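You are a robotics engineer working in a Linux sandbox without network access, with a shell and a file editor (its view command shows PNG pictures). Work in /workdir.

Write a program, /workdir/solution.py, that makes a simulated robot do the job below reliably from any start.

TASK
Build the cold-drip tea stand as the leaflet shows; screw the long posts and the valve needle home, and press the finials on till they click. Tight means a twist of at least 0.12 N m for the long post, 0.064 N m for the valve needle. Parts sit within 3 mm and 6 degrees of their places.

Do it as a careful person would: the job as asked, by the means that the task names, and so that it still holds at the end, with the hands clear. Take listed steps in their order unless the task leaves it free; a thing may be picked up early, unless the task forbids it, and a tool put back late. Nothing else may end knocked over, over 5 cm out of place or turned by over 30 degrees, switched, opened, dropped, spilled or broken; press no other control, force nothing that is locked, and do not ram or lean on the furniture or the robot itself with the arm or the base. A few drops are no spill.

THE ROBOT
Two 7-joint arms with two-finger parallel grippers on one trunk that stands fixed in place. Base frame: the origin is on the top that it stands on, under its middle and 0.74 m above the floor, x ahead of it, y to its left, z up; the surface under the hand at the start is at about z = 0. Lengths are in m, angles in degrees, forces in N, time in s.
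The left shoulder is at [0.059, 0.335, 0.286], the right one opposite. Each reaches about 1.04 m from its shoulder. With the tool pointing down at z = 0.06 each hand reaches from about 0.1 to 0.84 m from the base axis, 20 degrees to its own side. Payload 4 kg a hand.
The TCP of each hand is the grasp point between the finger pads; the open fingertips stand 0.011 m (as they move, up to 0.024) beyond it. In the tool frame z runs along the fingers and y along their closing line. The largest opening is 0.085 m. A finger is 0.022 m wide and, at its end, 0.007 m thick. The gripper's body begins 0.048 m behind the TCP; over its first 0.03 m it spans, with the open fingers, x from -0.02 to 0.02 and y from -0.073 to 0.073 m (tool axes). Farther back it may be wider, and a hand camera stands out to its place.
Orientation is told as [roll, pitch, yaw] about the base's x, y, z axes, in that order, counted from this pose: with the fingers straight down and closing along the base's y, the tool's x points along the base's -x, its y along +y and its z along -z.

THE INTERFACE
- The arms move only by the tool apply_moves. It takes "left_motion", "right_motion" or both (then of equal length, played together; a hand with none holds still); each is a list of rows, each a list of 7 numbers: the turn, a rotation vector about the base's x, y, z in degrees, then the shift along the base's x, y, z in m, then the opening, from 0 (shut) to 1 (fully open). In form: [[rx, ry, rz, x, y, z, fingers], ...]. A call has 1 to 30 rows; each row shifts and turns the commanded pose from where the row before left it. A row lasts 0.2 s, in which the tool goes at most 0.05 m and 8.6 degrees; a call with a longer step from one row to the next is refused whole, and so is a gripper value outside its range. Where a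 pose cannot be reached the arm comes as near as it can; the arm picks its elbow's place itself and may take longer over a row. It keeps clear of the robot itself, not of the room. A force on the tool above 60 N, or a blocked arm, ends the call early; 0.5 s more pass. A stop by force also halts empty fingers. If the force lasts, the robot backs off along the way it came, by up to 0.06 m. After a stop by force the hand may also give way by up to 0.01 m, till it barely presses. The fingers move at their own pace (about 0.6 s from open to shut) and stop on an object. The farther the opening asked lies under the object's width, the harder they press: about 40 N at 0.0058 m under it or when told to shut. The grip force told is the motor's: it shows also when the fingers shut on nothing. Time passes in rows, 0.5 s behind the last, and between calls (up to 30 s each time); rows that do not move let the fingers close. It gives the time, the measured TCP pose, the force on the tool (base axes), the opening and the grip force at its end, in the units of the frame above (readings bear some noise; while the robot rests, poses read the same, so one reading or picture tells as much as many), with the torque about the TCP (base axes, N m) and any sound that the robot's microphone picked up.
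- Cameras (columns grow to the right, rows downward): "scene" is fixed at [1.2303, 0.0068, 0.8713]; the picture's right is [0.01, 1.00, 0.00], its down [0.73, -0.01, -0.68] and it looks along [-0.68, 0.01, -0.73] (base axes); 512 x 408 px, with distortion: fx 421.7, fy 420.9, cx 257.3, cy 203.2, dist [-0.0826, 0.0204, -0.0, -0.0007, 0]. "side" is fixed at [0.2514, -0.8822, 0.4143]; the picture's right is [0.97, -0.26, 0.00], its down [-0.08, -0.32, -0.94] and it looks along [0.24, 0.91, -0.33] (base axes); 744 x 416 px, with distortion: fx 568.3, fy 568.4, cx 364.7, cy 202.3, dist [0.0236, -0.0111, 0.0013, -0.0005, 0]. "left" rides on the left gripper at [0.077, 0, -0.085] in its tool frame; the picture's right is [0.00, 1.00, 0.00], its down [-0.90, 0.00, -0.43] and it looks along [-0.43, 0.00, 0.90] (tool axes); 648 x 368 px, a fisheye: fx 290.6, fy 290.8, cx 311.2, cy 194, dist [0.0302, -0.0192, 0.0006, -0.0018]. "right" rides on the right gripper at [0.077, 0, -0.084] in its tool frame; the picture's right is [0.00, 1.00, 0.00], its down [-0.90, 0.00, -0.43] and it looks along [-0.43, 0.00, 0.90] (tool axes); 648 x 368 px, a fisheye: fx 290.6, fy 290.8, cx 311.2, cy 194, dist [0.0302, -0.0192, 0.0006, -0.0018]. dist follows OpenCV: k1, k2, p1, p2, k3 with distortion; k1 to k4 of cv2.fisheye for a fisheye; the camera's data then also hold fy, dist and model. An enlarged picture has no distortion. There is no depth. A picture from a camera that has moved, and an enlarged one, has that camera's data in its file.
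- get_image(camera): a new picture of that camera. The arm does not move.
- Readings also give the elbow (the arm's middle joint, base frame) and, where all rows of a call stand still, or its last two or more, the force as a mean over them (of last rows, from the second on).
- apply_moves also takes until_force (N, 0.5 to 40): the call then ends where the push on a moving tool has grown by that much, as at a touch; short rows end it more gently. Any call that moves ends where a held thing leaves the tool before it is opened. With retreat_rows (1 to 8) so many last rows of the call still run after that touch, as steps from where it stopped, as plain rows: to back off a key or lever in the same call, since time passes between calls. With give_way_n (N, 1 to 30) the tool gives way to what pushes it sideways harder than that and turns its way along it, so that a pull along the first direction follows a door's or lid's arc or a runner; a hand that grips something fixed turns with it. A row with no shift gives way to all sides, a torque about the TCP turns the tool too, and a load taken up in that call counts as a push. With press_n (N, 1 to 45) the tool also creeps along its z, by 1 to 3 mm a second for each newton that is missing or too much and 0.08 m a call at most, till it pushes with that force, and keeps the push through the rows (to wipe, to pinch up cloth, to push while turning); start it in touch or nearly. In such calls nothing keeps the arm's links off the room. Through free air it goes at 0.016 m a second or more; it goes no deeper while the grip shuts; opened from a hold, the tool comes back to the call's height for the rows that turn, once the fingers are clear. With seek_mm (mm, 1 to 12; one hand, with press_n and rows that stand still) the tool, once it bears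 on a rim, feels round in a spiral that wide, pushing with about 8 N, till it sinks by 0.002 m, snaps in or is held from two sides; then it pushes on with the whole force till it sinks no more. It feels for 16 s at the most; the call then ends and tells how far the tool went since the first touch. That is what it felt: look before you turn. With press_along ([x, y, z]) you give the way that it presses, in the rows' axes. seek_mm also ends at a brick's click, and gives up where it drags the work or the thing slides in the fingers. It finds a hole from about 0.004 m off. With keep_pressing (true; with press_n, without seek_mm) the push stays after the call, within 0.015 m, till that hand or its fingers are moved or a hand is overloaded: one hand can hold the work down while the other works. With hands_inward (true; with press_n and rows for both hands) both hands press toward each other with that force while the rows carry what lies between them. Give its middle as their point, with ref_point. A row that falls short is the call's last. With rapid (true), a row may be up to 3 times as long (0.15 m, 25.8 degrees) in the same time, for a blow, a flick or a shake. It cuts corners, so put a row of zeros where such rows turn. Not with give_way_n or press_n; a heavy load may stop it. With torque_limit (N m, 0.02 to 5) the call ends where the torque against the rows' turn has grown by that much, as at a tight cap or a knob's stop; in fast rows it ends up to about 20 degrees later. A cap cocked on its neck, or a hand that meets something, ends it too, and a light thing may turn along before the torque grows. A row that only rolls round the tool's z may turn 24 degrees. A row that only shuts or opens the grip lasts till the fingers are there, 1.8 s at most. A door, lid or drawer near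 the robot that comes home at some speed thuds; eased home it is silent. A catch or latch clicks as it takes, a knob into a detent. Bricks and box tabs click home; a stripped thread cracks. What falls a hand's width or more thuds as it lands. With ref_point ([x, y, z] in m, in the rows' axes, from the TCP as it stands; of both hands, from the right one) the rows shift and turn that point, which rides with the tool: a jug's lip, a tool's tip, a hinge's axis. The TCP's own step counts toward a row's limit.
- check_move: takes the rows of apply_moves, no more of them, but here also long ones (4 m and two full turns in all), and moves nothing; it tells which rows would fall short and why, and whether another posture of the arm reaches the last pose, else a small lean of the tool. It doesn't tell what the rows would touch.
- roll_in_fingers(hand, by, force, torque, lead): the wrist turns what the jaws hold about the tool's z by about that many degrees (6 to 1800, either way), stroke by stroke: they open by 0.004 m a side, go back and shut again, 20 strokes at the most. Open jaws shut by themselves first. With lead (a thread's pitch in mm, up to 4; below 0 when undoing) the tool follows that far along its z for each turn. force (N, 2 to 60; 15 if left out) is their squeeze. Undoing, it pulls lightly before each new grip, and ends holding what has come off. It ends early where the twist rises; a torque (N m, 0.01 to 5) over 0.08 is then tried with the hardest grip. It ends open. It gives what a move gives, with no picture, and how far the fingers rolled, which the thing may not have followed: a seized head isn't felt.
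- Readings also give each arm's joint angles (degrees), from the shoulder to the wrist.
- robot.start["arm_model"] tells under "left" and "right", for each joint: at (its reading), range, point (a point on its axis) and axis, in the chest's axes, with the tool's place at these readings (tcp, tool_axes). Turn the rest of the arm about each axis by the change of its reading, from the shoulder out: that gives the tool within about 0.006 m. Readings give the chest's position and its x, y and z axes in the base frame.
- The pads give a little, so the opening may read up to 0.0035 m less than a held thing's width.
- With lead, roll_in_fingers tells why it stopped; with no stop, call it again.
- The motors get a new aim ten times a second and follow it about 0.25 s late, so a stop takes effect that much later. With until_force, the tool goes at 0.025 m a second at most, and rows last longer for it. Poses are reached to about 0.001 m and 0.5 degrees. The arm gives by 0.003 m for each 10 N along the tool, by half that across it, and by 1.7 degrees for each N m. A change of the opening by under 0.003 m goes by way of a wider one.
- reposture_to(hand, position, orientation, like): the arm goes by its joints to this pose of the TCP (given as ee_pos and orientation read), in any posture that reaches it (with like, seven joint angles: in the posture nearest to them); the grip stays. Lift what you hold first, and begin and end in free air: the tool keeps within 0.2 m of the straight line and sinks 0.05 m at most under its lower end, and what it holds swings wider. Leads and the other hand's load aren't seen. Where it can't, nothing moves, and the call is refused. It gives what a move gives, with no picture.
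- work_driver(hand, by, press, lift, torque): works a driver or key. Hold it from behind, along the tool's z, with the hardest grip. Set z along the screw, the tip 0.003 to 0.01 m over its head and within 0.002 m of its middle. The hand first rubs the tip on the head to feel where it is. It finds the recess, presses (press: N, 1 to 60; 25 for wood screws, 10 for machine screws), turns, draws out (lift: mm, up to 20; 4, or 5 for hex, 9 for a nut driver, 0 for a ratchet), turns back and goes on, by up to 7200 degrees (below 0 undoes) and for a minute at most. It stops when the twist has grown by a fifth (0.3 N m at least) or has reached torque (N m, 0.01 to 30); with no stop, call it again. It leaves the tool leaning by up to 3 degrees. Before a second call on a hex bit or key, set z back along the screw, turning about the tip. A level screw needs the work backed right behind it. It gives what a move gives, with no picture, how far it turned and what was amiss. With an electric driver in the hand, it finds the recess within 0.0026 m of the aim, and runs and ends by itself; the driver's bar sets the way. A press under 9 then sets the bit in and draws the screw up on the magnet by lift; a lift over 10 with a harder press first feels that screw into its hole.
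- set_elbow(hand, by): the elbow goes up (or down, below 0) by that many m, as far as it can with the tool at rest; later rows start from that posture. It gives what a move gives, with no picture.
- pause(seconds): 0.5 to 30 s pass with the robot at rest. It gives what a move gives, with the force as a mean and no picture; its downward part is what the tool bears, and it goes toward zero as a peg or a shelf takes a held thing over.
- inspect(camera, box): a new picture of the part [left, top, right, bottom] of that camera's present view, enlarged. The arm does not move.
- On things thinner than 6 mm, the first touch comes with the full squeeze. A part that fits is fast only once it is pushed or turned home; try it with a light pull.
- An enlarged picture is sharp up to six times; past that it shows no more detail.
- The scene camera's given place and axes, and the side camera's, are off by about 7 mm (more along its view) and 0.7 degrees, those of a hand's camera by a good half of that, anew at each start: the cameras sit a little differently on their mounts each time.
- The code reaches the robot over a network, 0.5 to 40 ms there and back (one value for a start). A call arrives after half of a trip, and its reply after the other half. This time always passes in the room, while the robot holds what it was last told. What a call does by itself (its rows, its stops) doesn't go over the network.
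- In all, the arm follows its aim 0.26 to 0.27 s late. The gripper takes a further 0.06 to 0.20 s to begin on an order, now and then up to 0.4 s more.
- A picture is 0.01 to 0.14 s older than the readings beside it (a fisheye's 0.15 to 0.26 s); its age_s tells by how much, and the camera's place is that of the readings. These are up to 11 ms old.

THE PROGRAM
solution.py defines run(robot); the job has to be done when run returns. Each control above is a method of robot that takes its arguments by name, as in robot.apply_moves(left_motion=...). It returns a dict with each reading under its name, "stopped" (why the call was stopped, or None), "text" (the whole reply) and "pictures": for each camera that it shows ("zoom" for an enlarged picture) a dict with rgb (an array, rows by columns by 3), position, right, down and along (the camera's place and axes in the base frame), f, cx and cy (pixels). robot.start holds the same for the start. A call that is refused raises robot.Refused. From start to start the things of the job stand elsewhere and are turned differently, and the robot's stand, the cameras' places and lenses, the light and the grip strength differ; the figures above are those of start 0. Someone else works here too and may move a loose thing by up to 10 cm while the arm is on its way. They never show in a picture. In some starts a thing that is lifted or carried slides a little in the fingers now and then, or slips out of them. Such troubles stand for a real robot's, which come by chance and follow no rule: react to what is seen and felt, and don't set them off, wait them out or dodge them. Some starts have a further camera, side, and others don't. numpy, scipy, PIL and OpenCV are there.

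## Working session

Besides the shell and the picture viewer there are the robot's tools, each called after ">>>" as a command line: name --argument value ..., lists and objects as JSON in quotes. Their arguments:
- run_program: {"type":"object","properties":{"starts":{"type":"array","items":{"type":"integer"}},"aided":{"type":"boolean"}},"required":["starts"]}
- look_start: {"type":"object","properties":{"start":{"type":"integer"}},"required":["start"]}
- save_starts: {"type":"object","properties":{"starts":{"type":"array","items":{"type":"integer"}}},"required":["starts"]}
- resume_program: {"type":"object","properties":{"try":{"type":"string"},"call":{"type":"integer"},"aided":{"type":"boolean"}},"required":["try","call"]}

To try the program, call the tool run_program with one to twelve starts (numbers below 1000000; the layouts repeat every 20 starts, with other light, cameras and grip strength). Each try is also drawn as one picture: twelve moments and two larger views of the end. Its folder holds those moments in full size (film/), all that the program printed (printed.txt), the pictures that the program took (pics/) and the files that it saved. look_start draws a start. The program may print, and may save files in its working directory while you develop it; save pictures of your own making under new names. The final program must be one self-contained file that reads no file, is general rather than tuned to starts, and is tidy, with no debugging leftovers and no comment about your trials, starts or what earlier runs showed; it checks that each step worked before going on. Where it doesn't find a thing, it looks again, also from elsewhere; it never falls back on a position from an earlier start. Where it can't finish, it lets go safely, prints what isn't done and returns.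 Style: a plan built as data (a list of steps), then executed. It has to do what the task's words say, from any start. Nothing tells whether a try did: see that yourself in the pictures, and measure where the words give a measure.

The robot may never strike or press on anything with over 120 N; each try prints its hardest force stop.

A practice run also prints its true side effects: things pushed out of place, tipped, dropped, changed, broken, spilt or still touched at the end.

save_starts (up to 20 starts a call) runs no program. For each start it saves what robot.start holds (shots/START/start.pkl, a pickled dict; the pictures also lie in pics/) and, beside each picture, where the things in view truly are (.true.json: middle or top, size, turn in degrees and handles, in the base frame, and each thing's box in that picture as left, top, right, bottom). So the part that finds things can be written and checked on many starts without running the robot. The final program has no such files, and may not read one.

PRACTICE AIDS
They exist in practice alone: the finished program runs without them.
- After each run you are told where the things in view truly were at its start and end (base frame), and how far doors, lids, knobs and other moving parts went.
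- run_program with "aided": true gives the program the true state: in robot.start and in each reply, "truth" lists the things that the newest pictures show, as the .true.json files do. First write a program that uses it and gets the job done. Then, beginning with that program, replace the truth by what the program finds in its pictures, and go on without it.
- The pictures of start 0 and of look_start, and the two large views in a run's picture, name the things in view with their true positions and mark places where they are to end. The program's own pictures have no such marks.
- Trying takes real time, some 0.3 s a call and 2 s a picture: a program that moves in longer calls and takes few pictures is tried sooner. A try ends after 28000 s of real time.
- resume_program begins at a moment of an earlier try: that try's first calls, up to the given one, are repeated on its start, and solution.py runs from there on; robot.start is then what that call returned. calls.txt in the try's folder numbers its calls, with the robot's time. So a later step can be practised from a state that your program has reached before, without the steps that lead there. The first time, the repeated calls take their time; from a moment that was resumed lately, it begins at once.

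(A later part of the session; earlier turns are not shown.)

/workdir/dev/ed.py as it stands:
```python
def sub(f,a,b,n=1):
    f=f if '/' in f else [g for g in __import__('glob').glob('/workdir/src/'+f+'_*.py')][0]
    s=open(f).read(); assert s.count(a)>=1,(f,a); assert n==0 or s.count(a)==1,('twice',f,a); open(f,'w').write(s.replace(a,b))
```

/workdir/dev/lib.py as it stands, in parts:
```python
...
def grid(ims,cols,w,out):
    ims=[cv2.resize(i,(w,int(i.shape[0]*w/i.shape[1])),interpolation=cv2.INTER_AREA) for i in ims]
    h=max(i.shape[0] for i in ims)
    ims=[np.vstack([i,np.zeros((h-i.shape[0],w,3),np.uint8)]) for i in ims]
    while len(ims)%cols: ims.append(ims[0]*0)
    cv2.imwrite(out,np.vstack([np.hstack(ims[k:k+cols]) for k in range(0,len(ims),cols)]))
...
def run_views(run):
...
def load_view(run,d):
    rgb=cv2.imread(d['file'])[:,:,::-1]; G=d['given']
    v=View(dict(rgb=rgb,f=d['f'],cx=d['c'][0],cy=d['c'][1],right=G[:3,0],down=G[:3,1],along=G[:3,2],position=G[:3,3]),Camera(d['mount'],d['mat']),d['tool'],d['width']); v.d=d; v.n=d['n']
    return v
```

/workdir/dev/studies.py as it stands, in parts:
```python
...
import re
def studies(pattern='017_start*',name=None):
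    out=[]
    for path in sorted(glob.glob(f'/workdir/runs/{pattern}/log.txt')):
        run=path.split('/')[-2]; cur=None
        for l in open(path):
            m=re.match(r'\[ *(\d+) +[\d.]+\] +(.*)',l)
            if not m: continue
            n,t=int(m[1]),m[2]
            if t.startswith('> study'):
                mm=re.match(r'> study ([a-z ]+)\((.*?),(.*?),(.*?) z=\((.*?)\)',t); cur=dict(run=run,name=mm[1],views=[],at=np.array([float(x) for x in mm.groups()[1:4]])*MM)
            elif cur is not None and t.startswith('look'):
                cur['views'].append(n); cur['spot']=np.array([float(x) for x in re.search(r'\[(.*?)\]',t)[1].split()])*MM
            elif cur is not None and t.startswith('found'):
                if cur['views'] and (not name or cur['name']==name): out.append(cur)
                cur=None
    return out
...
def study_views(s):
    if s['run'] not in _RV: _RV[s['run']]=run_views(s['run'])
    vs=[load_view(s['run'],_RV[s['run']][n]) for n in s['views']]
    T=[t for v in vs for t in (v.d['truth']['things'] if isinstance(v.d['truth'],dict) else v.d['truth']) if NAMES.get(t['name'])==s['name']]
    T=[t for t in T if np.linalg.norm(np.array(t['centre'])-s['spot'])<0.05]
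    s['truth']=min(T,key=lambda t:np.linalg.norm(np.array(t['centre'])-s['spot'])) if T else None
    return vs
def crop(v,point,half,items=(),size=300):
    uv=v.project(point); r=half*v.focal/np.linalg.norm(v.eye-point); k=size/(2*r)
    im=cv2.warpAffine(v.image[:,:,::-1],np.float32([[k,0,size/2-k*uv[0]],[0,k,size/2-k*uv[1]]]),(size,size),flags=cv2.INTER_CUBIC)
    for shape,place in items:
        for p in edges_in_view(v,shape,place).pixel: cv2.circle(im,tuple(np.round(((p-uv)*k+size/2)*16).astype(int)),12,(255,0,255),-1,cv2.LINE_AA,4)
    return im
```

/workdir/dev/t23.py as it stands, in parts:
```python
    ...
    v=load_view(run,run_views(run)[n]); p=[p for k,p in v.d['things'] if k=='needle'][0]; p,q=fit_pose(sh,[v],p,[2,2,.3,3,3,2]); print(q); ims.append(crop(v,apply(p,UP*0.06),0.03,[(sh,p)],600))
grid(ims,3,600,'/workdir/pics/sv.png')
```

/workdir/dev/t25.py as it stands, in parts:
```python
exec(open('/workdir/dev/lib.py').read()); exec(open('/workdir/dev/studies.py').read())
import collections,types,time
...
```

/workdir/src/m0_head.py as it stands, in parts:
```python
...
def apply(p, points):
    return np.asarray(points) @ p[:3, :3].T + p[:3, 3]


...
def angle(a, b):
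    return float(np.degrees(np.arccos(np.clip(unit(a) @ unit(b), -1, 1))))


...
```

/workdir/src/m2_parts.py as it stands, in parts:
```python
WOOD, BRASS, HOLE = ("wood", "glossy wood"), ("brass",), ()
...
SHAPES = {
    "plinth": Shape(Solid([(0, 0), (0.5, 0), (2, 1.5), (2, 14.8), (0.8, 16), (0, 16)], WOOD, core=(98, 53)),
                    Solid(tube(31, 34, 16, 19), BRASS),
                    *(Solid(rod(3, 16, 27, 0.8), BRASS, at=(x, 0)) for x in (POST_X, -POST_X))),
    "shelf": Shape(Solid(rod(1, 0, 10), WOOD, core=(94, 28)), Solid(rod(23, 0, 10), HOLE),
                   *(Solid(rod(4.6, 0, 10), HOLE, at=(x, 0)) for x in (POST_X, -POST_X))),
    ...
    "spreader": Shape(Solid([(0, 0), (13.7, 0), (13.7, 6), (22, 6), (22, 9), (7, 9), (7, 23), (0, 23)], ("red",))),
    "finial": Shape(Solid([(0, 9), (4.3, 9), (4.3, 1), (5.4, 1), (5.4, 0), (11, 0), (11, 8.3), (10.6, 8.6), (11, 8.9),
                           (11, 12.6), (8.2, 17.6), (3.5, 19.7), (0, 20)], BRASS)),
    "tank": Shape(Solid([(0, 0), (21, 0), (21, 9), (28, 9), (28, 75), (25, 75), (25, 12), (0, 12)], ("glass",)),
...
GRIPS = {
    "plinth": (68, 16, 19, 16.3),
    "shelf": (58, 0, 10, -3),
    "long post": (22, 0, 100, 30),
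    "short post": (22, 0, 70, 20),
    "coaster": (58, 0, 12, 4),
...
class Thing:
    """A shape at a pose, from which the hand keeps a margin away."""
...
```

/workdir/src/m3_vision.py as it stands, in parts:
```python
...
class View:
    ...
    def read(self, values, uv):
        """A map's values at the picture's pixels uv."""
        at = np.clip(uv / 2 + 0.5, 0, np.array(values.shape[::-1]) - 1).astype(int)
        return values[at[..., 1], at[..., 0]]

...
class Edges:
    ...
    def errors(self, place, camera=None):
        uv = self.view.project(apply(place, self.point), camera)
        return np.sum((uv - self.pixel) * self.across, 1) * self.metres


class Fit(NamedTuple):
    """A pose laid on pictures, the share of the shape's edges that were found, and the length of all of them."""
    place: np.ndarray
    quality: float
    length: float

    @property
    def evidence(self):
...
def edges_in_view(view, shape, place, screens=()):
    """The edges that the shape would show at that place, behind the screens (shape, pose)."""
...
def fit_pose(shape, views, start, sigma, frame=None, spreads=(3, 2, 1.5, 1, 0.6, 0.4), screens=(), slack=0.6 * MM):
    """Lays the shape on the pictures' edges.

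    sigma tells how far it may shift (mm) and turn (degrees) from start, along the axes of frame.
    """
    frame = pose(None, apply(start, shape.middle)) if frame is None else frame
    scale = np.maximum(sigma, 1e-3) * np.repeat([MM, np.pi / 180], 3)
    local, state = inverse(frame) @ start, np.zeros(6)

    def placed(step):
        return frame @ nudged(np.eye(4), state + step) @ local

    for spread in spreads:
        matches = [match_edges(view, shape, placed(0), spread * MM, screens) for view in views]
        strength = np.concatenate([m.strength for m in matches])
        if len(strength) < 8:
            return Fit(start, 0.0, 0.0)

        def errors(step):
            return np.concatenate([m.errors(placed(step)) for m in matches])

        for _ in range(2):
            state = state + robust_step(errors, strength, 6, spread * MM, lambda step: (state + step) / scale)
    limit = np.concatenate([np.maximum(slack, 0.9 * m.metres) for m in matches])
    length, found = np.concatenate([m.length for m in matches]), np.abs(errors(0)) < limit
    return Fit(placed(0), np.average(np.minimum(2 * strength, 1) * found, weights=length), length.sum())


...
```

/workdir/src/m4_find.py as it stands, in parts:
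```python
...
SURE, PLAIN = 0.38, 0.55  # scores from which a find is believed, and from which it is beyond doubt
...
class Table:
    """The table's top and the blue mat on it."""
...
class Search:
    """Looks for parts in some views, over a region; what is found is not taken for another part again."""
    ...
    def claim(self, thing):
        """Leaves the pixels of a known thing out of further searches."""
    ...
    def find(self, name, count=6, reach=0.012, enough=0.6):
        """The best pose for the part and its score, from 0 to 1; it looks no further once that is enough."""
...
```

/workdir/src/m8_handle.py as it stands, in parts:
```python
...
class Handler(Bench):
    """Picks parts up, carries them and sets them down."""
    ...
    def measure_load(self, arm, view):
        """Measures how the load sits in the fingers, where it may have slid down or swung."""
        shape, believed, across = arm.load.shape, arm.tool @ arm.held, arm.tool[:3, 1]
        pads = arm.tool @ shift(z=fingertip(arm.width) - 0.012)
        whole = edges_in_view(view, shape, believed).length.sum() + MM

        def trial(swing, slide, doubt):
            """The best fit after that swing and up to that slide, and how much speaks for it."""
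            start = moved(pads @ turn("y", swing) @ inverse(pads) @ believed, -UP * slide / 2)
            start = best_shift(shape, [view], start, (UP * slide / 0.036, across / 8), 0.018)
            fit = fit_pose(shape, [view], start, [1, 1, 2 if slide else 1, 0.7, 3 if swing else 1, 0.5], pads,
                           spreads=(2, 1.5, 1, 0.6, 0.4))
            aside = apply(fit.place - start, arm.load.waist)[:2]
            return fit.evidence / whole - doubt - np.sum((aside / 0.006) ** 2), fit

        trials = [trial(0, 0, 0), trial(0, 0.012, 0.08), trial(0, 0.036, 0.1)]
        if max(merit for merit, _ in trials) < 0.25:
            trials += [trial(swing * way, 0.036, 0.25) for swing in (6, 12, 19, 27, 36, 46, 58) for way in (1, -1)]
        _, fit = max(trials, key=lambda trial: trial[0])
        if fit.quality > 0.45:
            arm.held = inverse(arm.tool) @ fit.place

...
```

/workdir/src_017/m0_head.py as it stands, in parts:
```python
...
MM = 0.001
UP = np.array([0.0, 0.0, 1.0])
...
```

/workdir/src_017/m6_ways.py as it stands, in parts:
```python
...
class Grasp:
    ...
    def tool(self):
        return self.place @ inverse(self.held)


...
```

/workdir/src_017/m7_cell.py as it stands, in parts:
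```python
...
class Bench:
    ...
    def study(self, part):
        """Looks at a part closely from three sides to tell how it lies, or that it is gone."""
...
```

```bash
cd /workdir; cat > dev/t26.py <<'E'
exec(open('/workdir/dev/lib.py').read()); exec(open('/workdir/dev/studies.py').read())
import types
ims=[]
for a in sys.argv[1:]:
    run,n=a.split('/'); run=run if '_' in run else '017_start'+run; d=run_views(run)[int(n)]
    v=load_view(run,d); sh=SHAPES[d['load']]; part=Thing(d['load'])
    arm=types.SimpleNamespace(load=part,tool=d['tool'],held=d['held'],width=d['width'])
    Handler.measure_load(None,arm,v); p=arm.tool@arm.held
    print(a,d['load'],d['width'],(d['held'][:3,3]*1000).round(1),d['held'][:3,2].round(2),'->',(arm.held[:3,3]*1000).round(1),arm.held[:3,2].round(2),'f',v.focal)
    im=crop(v,apply(p,sh.middle),sh.reach*1.5,[(sh,p)],450); im=np.uint8(255*(im/255.)**0.7); cv2.putText(im,a,(5,20),0,.6,(0,255,255),2); ims.append(im)
grid(ims,4,450,'/workdir/pics/sv.png')
E
python3 dev/t26.py 115/194 102/200 101/503 102/361 108/364 119/600 108/391 111/146
```

```text
115/194 coaster 0.0574 [-10.    0.   24.3] [ 0.5  -0.   -0.87] -> [-6.8 -1.1 26.1] [ 0.34 -0.   -0.94] f 375.6
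102/200 coaster 0.0583 [-1.4  0.  28.3] [ 0.   -0.01 -1.  ] -> [-3.4  0.  28. ] [ 0.1  -0.01 -1.  ] f 356.6
101/503 finial 0.0213 [ 7.  -0.  29.6] [-0.77  0.01 -0.64] -> [ 5.7  0.1 33. ] [-0.77  0.01 -0.64] f 397.9
102/361 finial 0.022 [ 2.1 -0.  27.9] [-0.  0. -1.] -> [-0.3  0.9 29. ] [ 0.12  0.   -0.99] f 324.0
108/364 finial 0.0223 [10.2 -0.  31.3] [-0.5   0.   -0.87] -> [ 9.2 -0.5 30.8] [-0.5   0.   -0.87] f 323.7
119/600 finial 0.0221 [-0.9  0.  28.9] [-0. -0. -1.] -> [-0.9  0.  28.9] [-0. -0. -1.] f 324.0
108/391 finial 0.0219 [ 3.4  0.  27.9] [ 0.   -0.01 -1.  ] -> [ 3.3  0.7 28. ] [ 0.   -0.01 -1.  ] f 323.9
111/146 long post 0.0219 [-0.6 -1.1 93. ] [ 0.01 -0.   -1.  ] -> [-0.6 -1.1 93. ] [ 0.01 -0.   -1.  ] f 337.1
```

View /workdir/pics/sv.png

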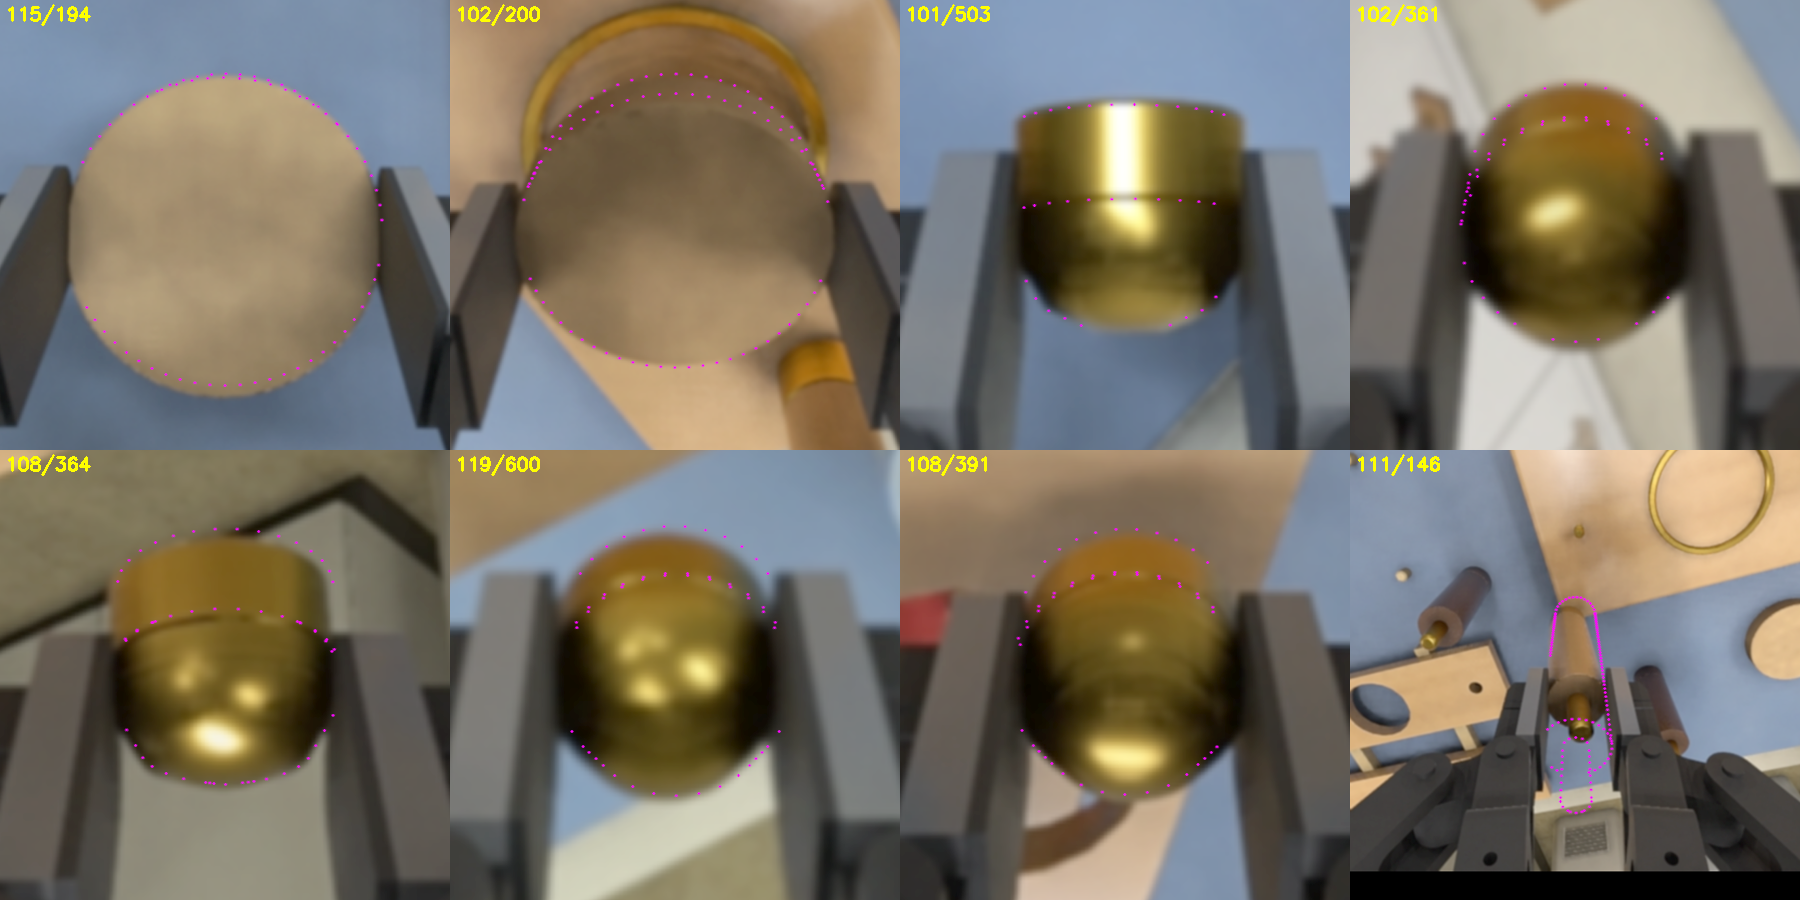

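```bash
cd /workdir; python3 - <<'E'
exec(open('/workdir/dev/ed.py').read())
sub('m2','''(5.4, 1), (5.4, 0), (11, 0), (11, 8.3), (10.6, 8.6), (11, 8.9),
                           (11, 12.6), (8.2, 17.6), (3.5, 19.7), (0, 20)], BRASS)),''','''(5.4, 1), (5.4, 0), (10.3, 0), (10.8, 1), (10.8, 8.3),
                           (10.4, 8.6), (10.8, 8.9), (10.8, 12.6), (8.1, 17.6), (3.5, 19.7), (0, 20)], BRASS)),''')
sub('m3','''    length, found = np.concatenate([m.length for m in matches]), np.abs(errors(0)) < limit
''','''    length, found = np.concatenate([m.distinct_length() for m in matches]), np.abs(errors(0)) < limit
''')
sub('m3','''        return np.sum((uv - self.pixel) * self.across, 1) * self.metres

''','''        return np.sum((uv - self.pixel) * self.across, 1) * self.metres

    def distinct_length(self):
        """The lengths, shared out where several edges run together in the picture."""
        size = 5 * MM
        cell = np.round(self.pixel * self.metres.sum() / max(len(self.metres), 1) / size) @ [1, 10000]
        cell = np.unique(cell, return_inverse=True)[1]
        return self.length * np.minimum(1, 1.1 * size / np.bincount(cell, self.length)[cell])

''')
sub('m8','''        whole = edges_in_view(view, shape, believed).length.sum() + MM
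''','''        whole = edges_in_view(view, shape, believed).distinct_length().sum() + 0.04
''')
sub('m8','''        if max(merit for merit, _ in trials) < 0.25:
''','''        if max(merit for merit, _ in trials) < 0.22:
''')
sub('m8','''trial(swing * way, 0.036, 0.25)''','''trial(swing * way, 0.036, 0.2)''')
E
OMP_NUM_THREADS=1 python3 dev/t25.py sim 017
```

```text
coaster SIM 101/229 s1 w30 e9>33.5 a3 | 102/200 e4.2 a4 jump2 | SIM 106/272 s0 w22 e6>2.5 a4 | SIM 115/194 s1 w-20 e7>2.3 a6 | SIM 115/222 s1 w-19 e5>4.7 a19
beaker SIM 101/291 s19 w0 e19>2.7 a0 | SIM 108/203 s5 w9 e10>2.6 a1
dripper SIM 101/327 s7 w26 e21>7.5 a5 | SIM 119/367 s5 w20 e16>3.9 a2
strainer SIM 101/344 s1 w6 e5>4.8 a5 | SIM 119/456 s0 w-4 e4>4.1 a4
short post 101/395 e17.6 a1 jump18 | 101/398 e18.0 a3 jump1 | SIM 101/437 s6 w-16 e16>5.0 a1 | SIM 102/302 s2 w23 e18>2.8 a3 | SIM 106/455 s2 w-22 e3>2.7 a2 | SIM 106/553 s6 w29 e35>5.3 a1 | SIM 108/295 s3 w2 e4>3.5 a3 | SIM 119/507 s5 w28 e10>4.6 a2 | SIM 119/549 s5 w29 e22>22.2 a29
finial SIM 101/476 s4 w0 e4>3.4 a0 | SIM 101/476 s2 w-18 e5>10.5 a18 | SIM 101/503 s4 w0 e4>3.9 a0 | SIM 101/503 s0 w8 e4>3.4 a8 | SIM 101/526 s5 w0 e5>2.8 a0 | SIM 101/540 s6 w0 e6>0.9 a5 | SIM 102/361 s7 w0 e7>1.2 a5 | SIM 102/361 s2 w28 e8>7.8 a28 | SIM 106/618 s2 w-19 e7>11.0 a45 | SIM 106/645 s2 w-25 e7>9.8 a44 | 108/364 e0.7 a5 jump1 | SIM 108/391 s8 w0 e8>16.9 a26 | SIM 108/391 s1 w29 e9>10.3 a29 | SIM 115/393 s2 w-22 e6>12.1 a22 | 115/419 e3.0 a15 jump0 | 115/465 e2.4 a12 jump3 | 115/489 e2.2 a89 jump0 | 115/492 e13.2 a85 jump1 | 115/503 e17.0 a88 jump6 | 115/506 e11.3 a88 jump0 | 115/509 e36.8 a89 jump27 | 115/512 e11.4 a76 jump0 | 115/515 e11.8 a88 jump0 | 115/527 e11.9 a90 jump1 | 115/539 e11.6 a90 jump0 | SIM 119/600 s1 w10 e4>3.7 a10 | SIM 119/629 s2 w-5 e1>0.8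 a5 | SIM 119/653 s2 w14 e5>3.9 a14
needle SIM 101/577 s6 w13 e21>21.0 a13 | SIM 119/707 s10 w0 e10>9.7 a0 | SIM 119/707 s1 w13 e18>17.9 a13
long post SIM 102/85 s7 w29 e42>42.3 a29 | SIM 102/137 s8 w23 e34>4.2 a2 | SIM 103/86 s16 w0 e16>3.4 a0 | SIM 103/86 s5 w21 e30>2.8 a1 | SIM 103/163 s7 w-27 e39>2.6 a1 | 103/172 e2.6 a1 jump6 | 103/175 e5.1 a3 jump0 | SIM 106/163 s7 w-29 e42>12.7 a1 | SIM 108/75 s6 w-24 e36>2.7 a2 | SIM 111/86 s3 w-5 e8>6.2 a4 | 111/138 e1.6 a1 jump25 | 111/146 e23.3 a9 jump0 | 111/155 e5.9 a8 jump21 | 111/158 e8.0 a3 jump2 | SIM 111/172 s7 w11 e18>2.6 a1 | SIM 115/77 s5 w-28 e39>11.3 a1 | SIM 115/131 s7 w2 e7>3.0 a2 | SIM 119/183 s5 w-1 e5>2.5 a1
spreader SIM 106/431 s3 w26 e12>2.7 a10 | SIM 115/311 s1 w-17 e7>3.0 a5 | SIM 119/473 s3 w-24 e11>4.3 a3
tank 106/685 e3.5 a3 jump2
361 calls 65.68223929405212
```

```bash
cd /workdir; python3 - <<'E'
exec(open('/workdir/dev/ed.py').read())
sub('m8','''[1, 1, 2 if slide else 1, 0.7, 3 if swing else 1, 0.5]''','''[0.7, 1, 2 if slide else 0.5, 0.5, 3 if swing else 0.4, 0.3]''')
sub('m8','''        if max(merit for merit, _ in trials) < 0.22:
''','''        if max(merit for merit, _ in trials) < 0.22 and shape.reach > 0.02:
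''')
sub('m8','''[0.7, 1, 2 if slide else 0.5, 0.5, 3 if swing else 0.4, 0.3], pads,
                           spreads=''','''[0.7, 1, 2 if slide else 0.5, 0.5, 3 if swing else 0.4, 0.3],
                           pads, spreads=''')
E
OMP_NUM_THREADS=1 python3 dev/t25.py real 017
cat > dev/t27.py <<'E'
exec(open('/workdir/dev/lib.py').read()); exec(open('/workdir/dev/studies.py').read())
import time
TABLES={}
def table_of(run):
    if run not in TABLES:
        D=list(run_views(run).values()); last={d['hand']:d for d in D[:18]}
        TABLES[run]=Table([load_view(run,dict(d,mount=last[d['hand']]['mount'],mat=last[d['hand']]['mat'])) for d in D[:6]])
    return TABLES[run]
S=studies(sys.argv[1]+'_start*',name=sys.argv[2] if len(sys.argv)>2 and sys.argv[2]!='all' else None)
pick=[int(a) for a in sys.argv[3:]]
for k,s in enumerate(S):
    if pick and k not in pick: continue
    vs=study_views(s); t=s['truth']; t0=time.time(); spot=s['spot'][:2]
    d=vs[-1].d; things=[Thing(n,p) for n,p in d['things'] if n in GRIPS]
    things=[x for x in things if not (x.name==s['name'] and np.linalg.norm(x.middle-s['spot'])<0.003)]
    built=things[len(things)-d['built']:] if d['built'] else []
    search=Search(vs,table_of(s['run']),spot-0.04,spot+0.04,0.002,[(b.shape,b.pose) for b in built])
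    for x in things: search.claim(x)
    place,score=search.study(s['name']) if hasattr(search,'study') else search.find(s['name'],count=12,reach=0.008,enough=0.85)
    if place is None: print(k,s['run'][-3:],s['views'][0],s['name'],'NONE',t and t['tilt']); continue
    tilt=angle(place[:3,2],UP); e=np.linalg.norm(apply(place,SHAPES[s['name']].middle)-t['centre'])*1000 if t else -1
    bad=(not t and score>SURE) or t and (e>3 or abs(tilt-t['tilt'])>6 or score<SURE)
    print(k,s['run'][-3:],s['views'][0],s['name'],f"s{score:.2f} e{e:.1f} T{tilt:.0f}/{t and t['tilt']} {time.time()-t0:.1f}s",'BAD' if bad else '',flush=True)
E
OMP_NUM_THREADS=1 python3 dev/t27.py 017 finial
```

```text
coaster 100/204 e4.3 a0 jump5 | 102/186 e3.4 a0 jump2 | 102/200 e4.1 a4 jump2 | 115/194 e1.9 a5 jump2
short post 101/395 e17.4 a1 jump18 | 101/398 e18.2 a3 jump1
long post 103/172 e2.7 a0 jump6 | 103/175 e5.0 a3 jump0 | 111/138 e1.9 a2 jump25 | 111/146 e23.3 a9 jump0 | 111/155 e5.9 a8 jump21 | 111/158 e7.9 a3 jump1
tank 106/685 e3.2 a3 jump2
strainer 108/261 e3.0 a0 jump0
finial 108/364 e7.3 a5 jump7 | 115/419 e3.1 a15 jump0 | 115/489 e2.2 a89 jump0 | 115/492 e13.1 a85 jump1 | 115/503 e16.9 a88 jump6 | 115/506 e11.3 a88 jump0 | 115/509 e36.8 a89 jump27 | 115/512 e11.4 a76 jump0 | 115/515 e11.8 a88 jump0 | 115/527 e11.8 a90 jump0 | 115/539 e11.6 a90 jump0
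135 calls 16.261117935180664
0 100 59 finial s0.91 e0.3 T0/0 1.3s 
1 100 283 finial s0.87 e1.3 T0/0 0.3s 
2 100 293 finial s0.86 e0.7 T0/0 0.3s 
3 100 426 finial s0.86 e0.4 T0/0 0.3s 
4 100 497 finial s0.90 e1.1 T0/0 0.4s 
5 100 691 finial s0.87 e1.0 T0/0 0.3s 
6 100 886 finial s0.91 e1.1 T0/0 0.3s 
7 101 70 finial s0.84 e1.1 T0/0 2.1s 
8 101 487 finial s0.70 e0.5 T91/94 1.0s 
9 101 511 finial s0.83 e0.7 T90/90 1.0s 
10 102 50 finial s0.80 e1.2 T0/0 1.5s 
11 103 50 finial s0.92 e1.7 T0/0 1.1s 
12 106 49 finial s0.87 e0.2 T0/0 0.8s 
13 106 117 finial s0.84 e0.3 T0/0 0.9s 
14 106 601 finial s0.90 e1.6 T0/0 0.3s 
15 106 630 finial s0.90 e1.3 T0/0 0.3s 
16 108 345 finial s0.83 e0.5 T30/30 2.2s 
17 108 376 finial s0.87 e1.6 T0/0 0.3s 
18 111 50 finial s0.71 e1.9 T163/158 1.5s 
19 111 300 finial s0.73 e2.2 T163/158 0.8s 
20 111 379 finial s0.75 e1.0 T159/158 1.2s 
21 111 449 finial s0.71 e2.1 T162/158 0.9s 
22 111 530 finial s0.71 e2.1 T162/158 0.9s 
23 111 601 finial s0.62 e2.9 T0/158 1.0s BAD
24 111 866 finial s0.63 e3.0 T163/158 1.0s BAD
25 115 378 finial s0.87 e0.7 T0/0 0.8s 
26 115 404 finial s0.75 e3.1 T165/180 1.0s BAD
27 115 427 finial s0.82 e0.4 T90/90 1.2s 
28 115 450 finial s0.85 e0.7 T90/90 1.1s 
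29 115 473 finial s0.77 e0.8 T91/90 1.1s 
30 119 61 finial s0.82 e0.7 T0/0 1.6s 
31 119 147 finial s0.88 e1.2 T0/0 0.3s 
32 119 614 finial s0.56 e2.1 T90/158 1.2s BAD
33 119 637 finial s0.87 e0.8 T90/90 0.4s 
```

```bash
cd /workdir && wc -l src/*.py && cat src/m0_head.py src/m1_shapes.py
```

```text
    95 src/m0_head.py
   190 src/m1_shapes.py
    88 src/m2_parts.py
    64 src/m2b_hand.py
   296 src/m3_vision.py
   266 src/m4_find.py
   230 src/m5_arm.py
   167 src/m6_ways.py
   213 src/m7_cell.py
   217 src/m8_handle.py
   338 src/m9_build.py
  2164 total
"""Builds the cold-drip tea stand with two arms, guided by the hand cameras and by touch."""
import heapq
import itertools
from dataclasses import dataclass, field
from functools import cache, cached_property
from typing import NamedTuple

import cv2
import numpy as np
from scipy.optimize import minimize
from scipy.spatial import ConvexHull
from scipy.spatial.transform import Rotation

MM = 0.001
UP = np.array([0.0, 0.0, 1.0])
HANDS = ("left", "right")


class Trouble(Exception):
    """Something went wrong that another attempt may mend."""


# ---------------------------------------------------------------- poses

def pose(rotation=None, position=(0, 0, 0)):
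    """A 4 x 4 pose."""
    out = np.eye(4)
    if rotation is not None:
        out[:3, :3] = rotation
    out[:3, 3] = position
    return out


def shift(x=0.0, y=0.0, z=0.0):
    return pose(None, (x, y, z))


def turn(axis, degrees):
    """A turn about an axis, given as 'x', 'y', 'z' or as a vector."""
    axis = np.eye(3)["xyz".index(axis)] if isinstance(axis, str) else unit(axis)
    return pose(cv2.Rodrigues(axis * np.radians(degrees))[0])


def inverse(p):
    return pose(p[:3, :3].T, -p[:3, :3].T @ p[:3, 3])


def apply(p, points):
    return np.asarray(points) @ p[:3, :3].T + p[:3, 3]


def unit(v):
    v = np.asarray(v, float)
    return v / (np.linalg.norm(v, axis=-1, keepdims=True) + 1e-12)


def moved(p, offset):
    """The pose shifted along the base's axes."""
    return pose(p[:3, :3], p[:3, 3] + offset)


def nudged(p, step):
    """The pose shifted by step[:3] and turned in place by step[3:] (base axes, radians)."""
    return pose(cv2.Rodrigues(np.array(step[3:], float))[0] @ p[:3, :3], p[:3, 3] + step[:3])


def turn_between(a, b):
    """The rotation vector (base axes, degrees) that takes the axes of a to those of b."""
    return Rotation.from_matrix(b[:3, :3] @ a[:3, :3].T).as_rotvec(degrees=True)


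def angle(a, b):
    return float(np.degrees(np.arccos(np.clip(unit(a) @ unit(b), -1, 1))))


def distance(a, b):
    return float(np.linalg.norm(a[:3, 3] - b[:3, 3]))


def heading(p):
    """Where the pose's x axis points, in degrees about the vertical."""
    return float(np.degrees(np.arctan2(p[1, 0], p[0, 0])))


def standing(position, yaw=0.0):
    return moved(turn("z", yaw), position)


def glide(start, goal, step=0.04):
    """Poses along the straight way from start to goal, one for each row."""
    spin = turn_between(start, goal)
    count = int(max(distance(start, goal) / step, np.linalg.norm(spin) / 8)) + 1
    return [nudged(start, np.r_[goal[:3, 3] - start[:3, 3], np.radians(spin)] * (k + 1) / count) for k in range(count)]


# ---------------------------------------------------------------- shapes

class Solid:
    """A profile of (radius, height) in mm, swept round an axis or, with core, round a rectangle.

    look names the colours that it shows; a solid with no look is a hole in the solids before it.
    """

    CELL = 0.25 * MM
    BORDER = 4 * MM

    def __init__(self, profile, look, at=(0, 0), core=(0, 0)):
        self.profile = np.array(profile, float) * MM
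        self.at = np.array([*at, 0.0]) * MM
        self.core = np.array(core, float) * MM
        self.look, self.hole, self.glass = look, not look, "glass" in look
        self.origin = np.array([0.0, self.profile[:, 1].min() - self.BORDER])
        extent = self.profile.max(0) + self.BORDER - self.origin
        mask = np.zeros(np.ceil(extent[::-1] / self.CELL).astype(int), np.uint8)
        cv2.fillPoly(mask, [np.round((self.profile - self.origin) / self.CELL).astype(np.int32)], 1)
        self.field = self.CELL * (cv2.distanceTransform(1 - mask, cv2.DIST_L2, 5)
                                  - cv2.distanceTransform(mask, cv2.DIST_L2, 5))

    def gap(self, points):
        """The signed distance of points from the surface."""
        p = points - self.at
        r = np.hypot(np.maximum(np.abs(p[..., 0]) - self.core[0], 0),
                     np.maximum(np.abs(p[..., 1]) - self.core[1], 0)) / self.CELL
        z = (p[..., 2] - self.origin[1]) / self.CELL
        col = np.minimum(r, self.field.shape[1] - 1)
        row = np.clip(z, 0, self.field.shape[0] - 1)
        near = self.field[(row + 0.5).astype(int), (col + 0.5).astype(int)]
        return near + self.CELL * np.hypot(r - col, z - row)

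    def outline(self, radius):
        """Points on the swept-round line, their outward directions and their spacing."""
        if not self.core.any():
            count = int(np.clip(radius / MM * 3, 12, 64))
            a = np.arange(count) * 2 * np.pi / count
            return np.zeros((count, 3)), np.stack([np.cos(a), np.sin(a), 0 * a], 1), radius * a[1]
        centres, outs = [], []
        for axis, side in itertools.product((0, 1), (-1, 1)):
            span = self.core[1 - axis] - 2 * MM
            for along in np.linspace(-span, span, int(span / MM / 2.5) + 2):
                centres.append(np.insert([along, 0.0], axis, side * self.core[axis]))
                outs.append(np.eye(3)[axis] * side)
        return np.array(centres), np.array(outs), 5 * MM

    def edges(self):
        """Rows of point, the stretch of edge that it stands for, and the normals of the faces that meet there."""
        ends = np.roll(self.profile, -1, 0)
        normals = unit(ends - self.profile)[:, ::-1] * [1, -1]
        rows = []

        def lift(out, v):
            return out * v[0] + UP * v[1]

        for k, (corner, end) in enumerate(zip(self.profile, ends)):
            before, after = normals[k - 1], normals[k]
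            if self.hole:
                if not corner[0]:
                    continue
                before, after = (np.array([0, 1.0 if corner[1] > MM else -1.0]), np.array([-1.0, 0]))
            if corner[0] > 0:
                centre, out, spacing = self.outline(corner[0])
                rows.append([centre + lift(out, corner), np.cross(UP, out) * spacing,
                             lift(out, before), lift(out, after)])
            if self.hole or self.core.any() or min(corner[0], end[0]) == 0 or after[0] < 0.2:
                continue
            a = np.arange(48) * np.pi / 24
            out, left, right = (np.stack([np.cos(a + d), np.sin(a + d), 0 * a], 1)
                                for d in (0, -np.pi / 48, np.pi / 48))
            count = int(np.ceil(np.linalg.norm(end - corner) / (2.5 * MM)))
            for s in (np.arange(count) + 0.5) / count:
                rows.append([lift(out, corner + s * (end - corner)), lift(out, (end - corner) / count),
                             lift(left, after), lift(right, after)])
        rows = np.concatenate([np.stack(row, 1) for row in rows])
        rows[:, 0] += self.at
        return rows


class Shape:
    """A part made of solids; its origin is the middle of its foot and its z points up."""

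    def __init__(self, *solids):
        self.solids = solids
        self.take_edges([solid.edges() for solid in solids])

    def take_edges(self, rows):
        self.edges = np.concatenate(rows)
        self.point, self.tangent, self.normal_a, self.normal_b = self.edges.swapaxes(0, 1)
        self.crease = np.sum(self.normal_a * self.normal_b, 1) < 0.5
        self.height = self.point[:, 2].max()
        self.radius = np.hypot(*self.point[:, :2].T).max()
        self.middle = UP * self.height / 2
        self.reach = np.linalg.norm(self.point - self.middle, axis=1).max()

    @cached_property
    def hull(self):
        """A few points over the part's outside."""
        return thinned(self.point, 6 * MM)

    @cached_property
    def swatches(self):
        """Points spread inside the part, by the look that they have."""
        draw = np.random.default_rng(0)
        found = {}
        for solid in self.solids:
            if not solid.hole:
                half = solid.core + solid.profile[:, 0].max()
                low, high = np.r_[-half, solid.profile[:, 1].min()], np.r_[half, solid.profile[:, 1].max()]
                points = solid.at + draw.uniform(low, high, (4000, 3))
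                inside = points[np.maximum(solid.gap(points), self.gap(points)) < -1.2 * MM]
                count = 6 if found else 36
                found.setdefault(solid.look, []).extend(spread_out(inside, count))
        return {look: np.array(points) for look, points in found.items()}

    def gap(self, points, opaque=False):
        """The signed distance of points (in the part's frame) from the part."""
        out = np.full(points.shape[:-1], np.inf)
        for solid in self.solids:
            if solid.hole:
                out = np.maximum(out, -solid.gap(points))
            elif not (opaque and solid.glass):
                out = np.minimum(out, solid.gap(points))
        return out

    def blocks(self, points, eye):
        """Which of the points (in the part's frame) the part hides from the eye."""
        ray = unit(eye - points)
        to_middle = self.middle - points
        along = np.sum(ray * to_middle, 1)
        half = np.sqrt(np.maximum(self.reach ** 2 - np.sum(to_middle ** 2, 1) + along ** 2, 0))
        depth = np.maximum(along - half, 0.8 * MM)
        hidden = np.zeros(len(points), bool)
        live = np.flatnonzero(depth < along + half)
        for _ in range(40):
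            if not len(live):
                break
            gap = self.gap(points[live] + ray[live] * depth[live, None], opaque=True)
            hidden[live] = gap < -0.6 * MM
            depth[live] += np.maximum(gap, MM)
            live = live[~hidden[live] & (depth[live] < (along + half)[live])]
        return hidden

    def visible_edges(self, eye):
        """The indices of the edge points that show from the eye (in the part's frame)."""
        ray = eye - self.point
        front_a = np.sum(ray * self.normal_a, 1) > 0
        front_b = np.sum(ray * self.normal_b, 1) > 0
        index = np.flatnonzero((front_a != front_b) | (front_a & self.crease))
        return index[~self.blocks(self.point[index], eye)]


class Assembly(Shape):
    """Shapes that are joined at fixed poses."""

    def __init__(self, members):
        self.members = [(shape, inverse(place)) for shape, place in members]
        self.take_edges([shape.edges @ place[:3, :3].T + np.outer([1, 0, 0, 0], place[:3, 3])
                         for shape, place in members])

    def gap(self, points, opaque=False):
        return np.min([shape.gap(apply(back, points), opaque) for shape, back in self.members], 0)


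def thinned(points, spacing):
    """One of the points for each cube of that size."""
    return points[np.unique(np.round(points / spacing), axis=0, return_index=True)[1]]


def spread_out(points, count):
    """So many of the points, chosen far from one another."""
    chosen, gaps = [], np.linalg.norm(points - points[0], axis=1)
    for _ in range(count):
        chosen.append(points[gaps.argmax()])
        gaps = np.minimum(gaps, np.linalg.norm(points - chosen[-1], axis=1))
    return np.array(chosen)


def rod(radius, low, high, bevel=0.0):
    """The profile of a cylinder whose upper rim may be bevelled."""
    rim = [(radius, high - bevel), (radius - bevel, high)] if bevel else [(radius, high)]
    return [(0, low), (radius, low), *rim, (0, high)]


def tube(inner, outer, low, high):
    return [(inner, low), (outer, low), (outer, high), (inner, high)]
```

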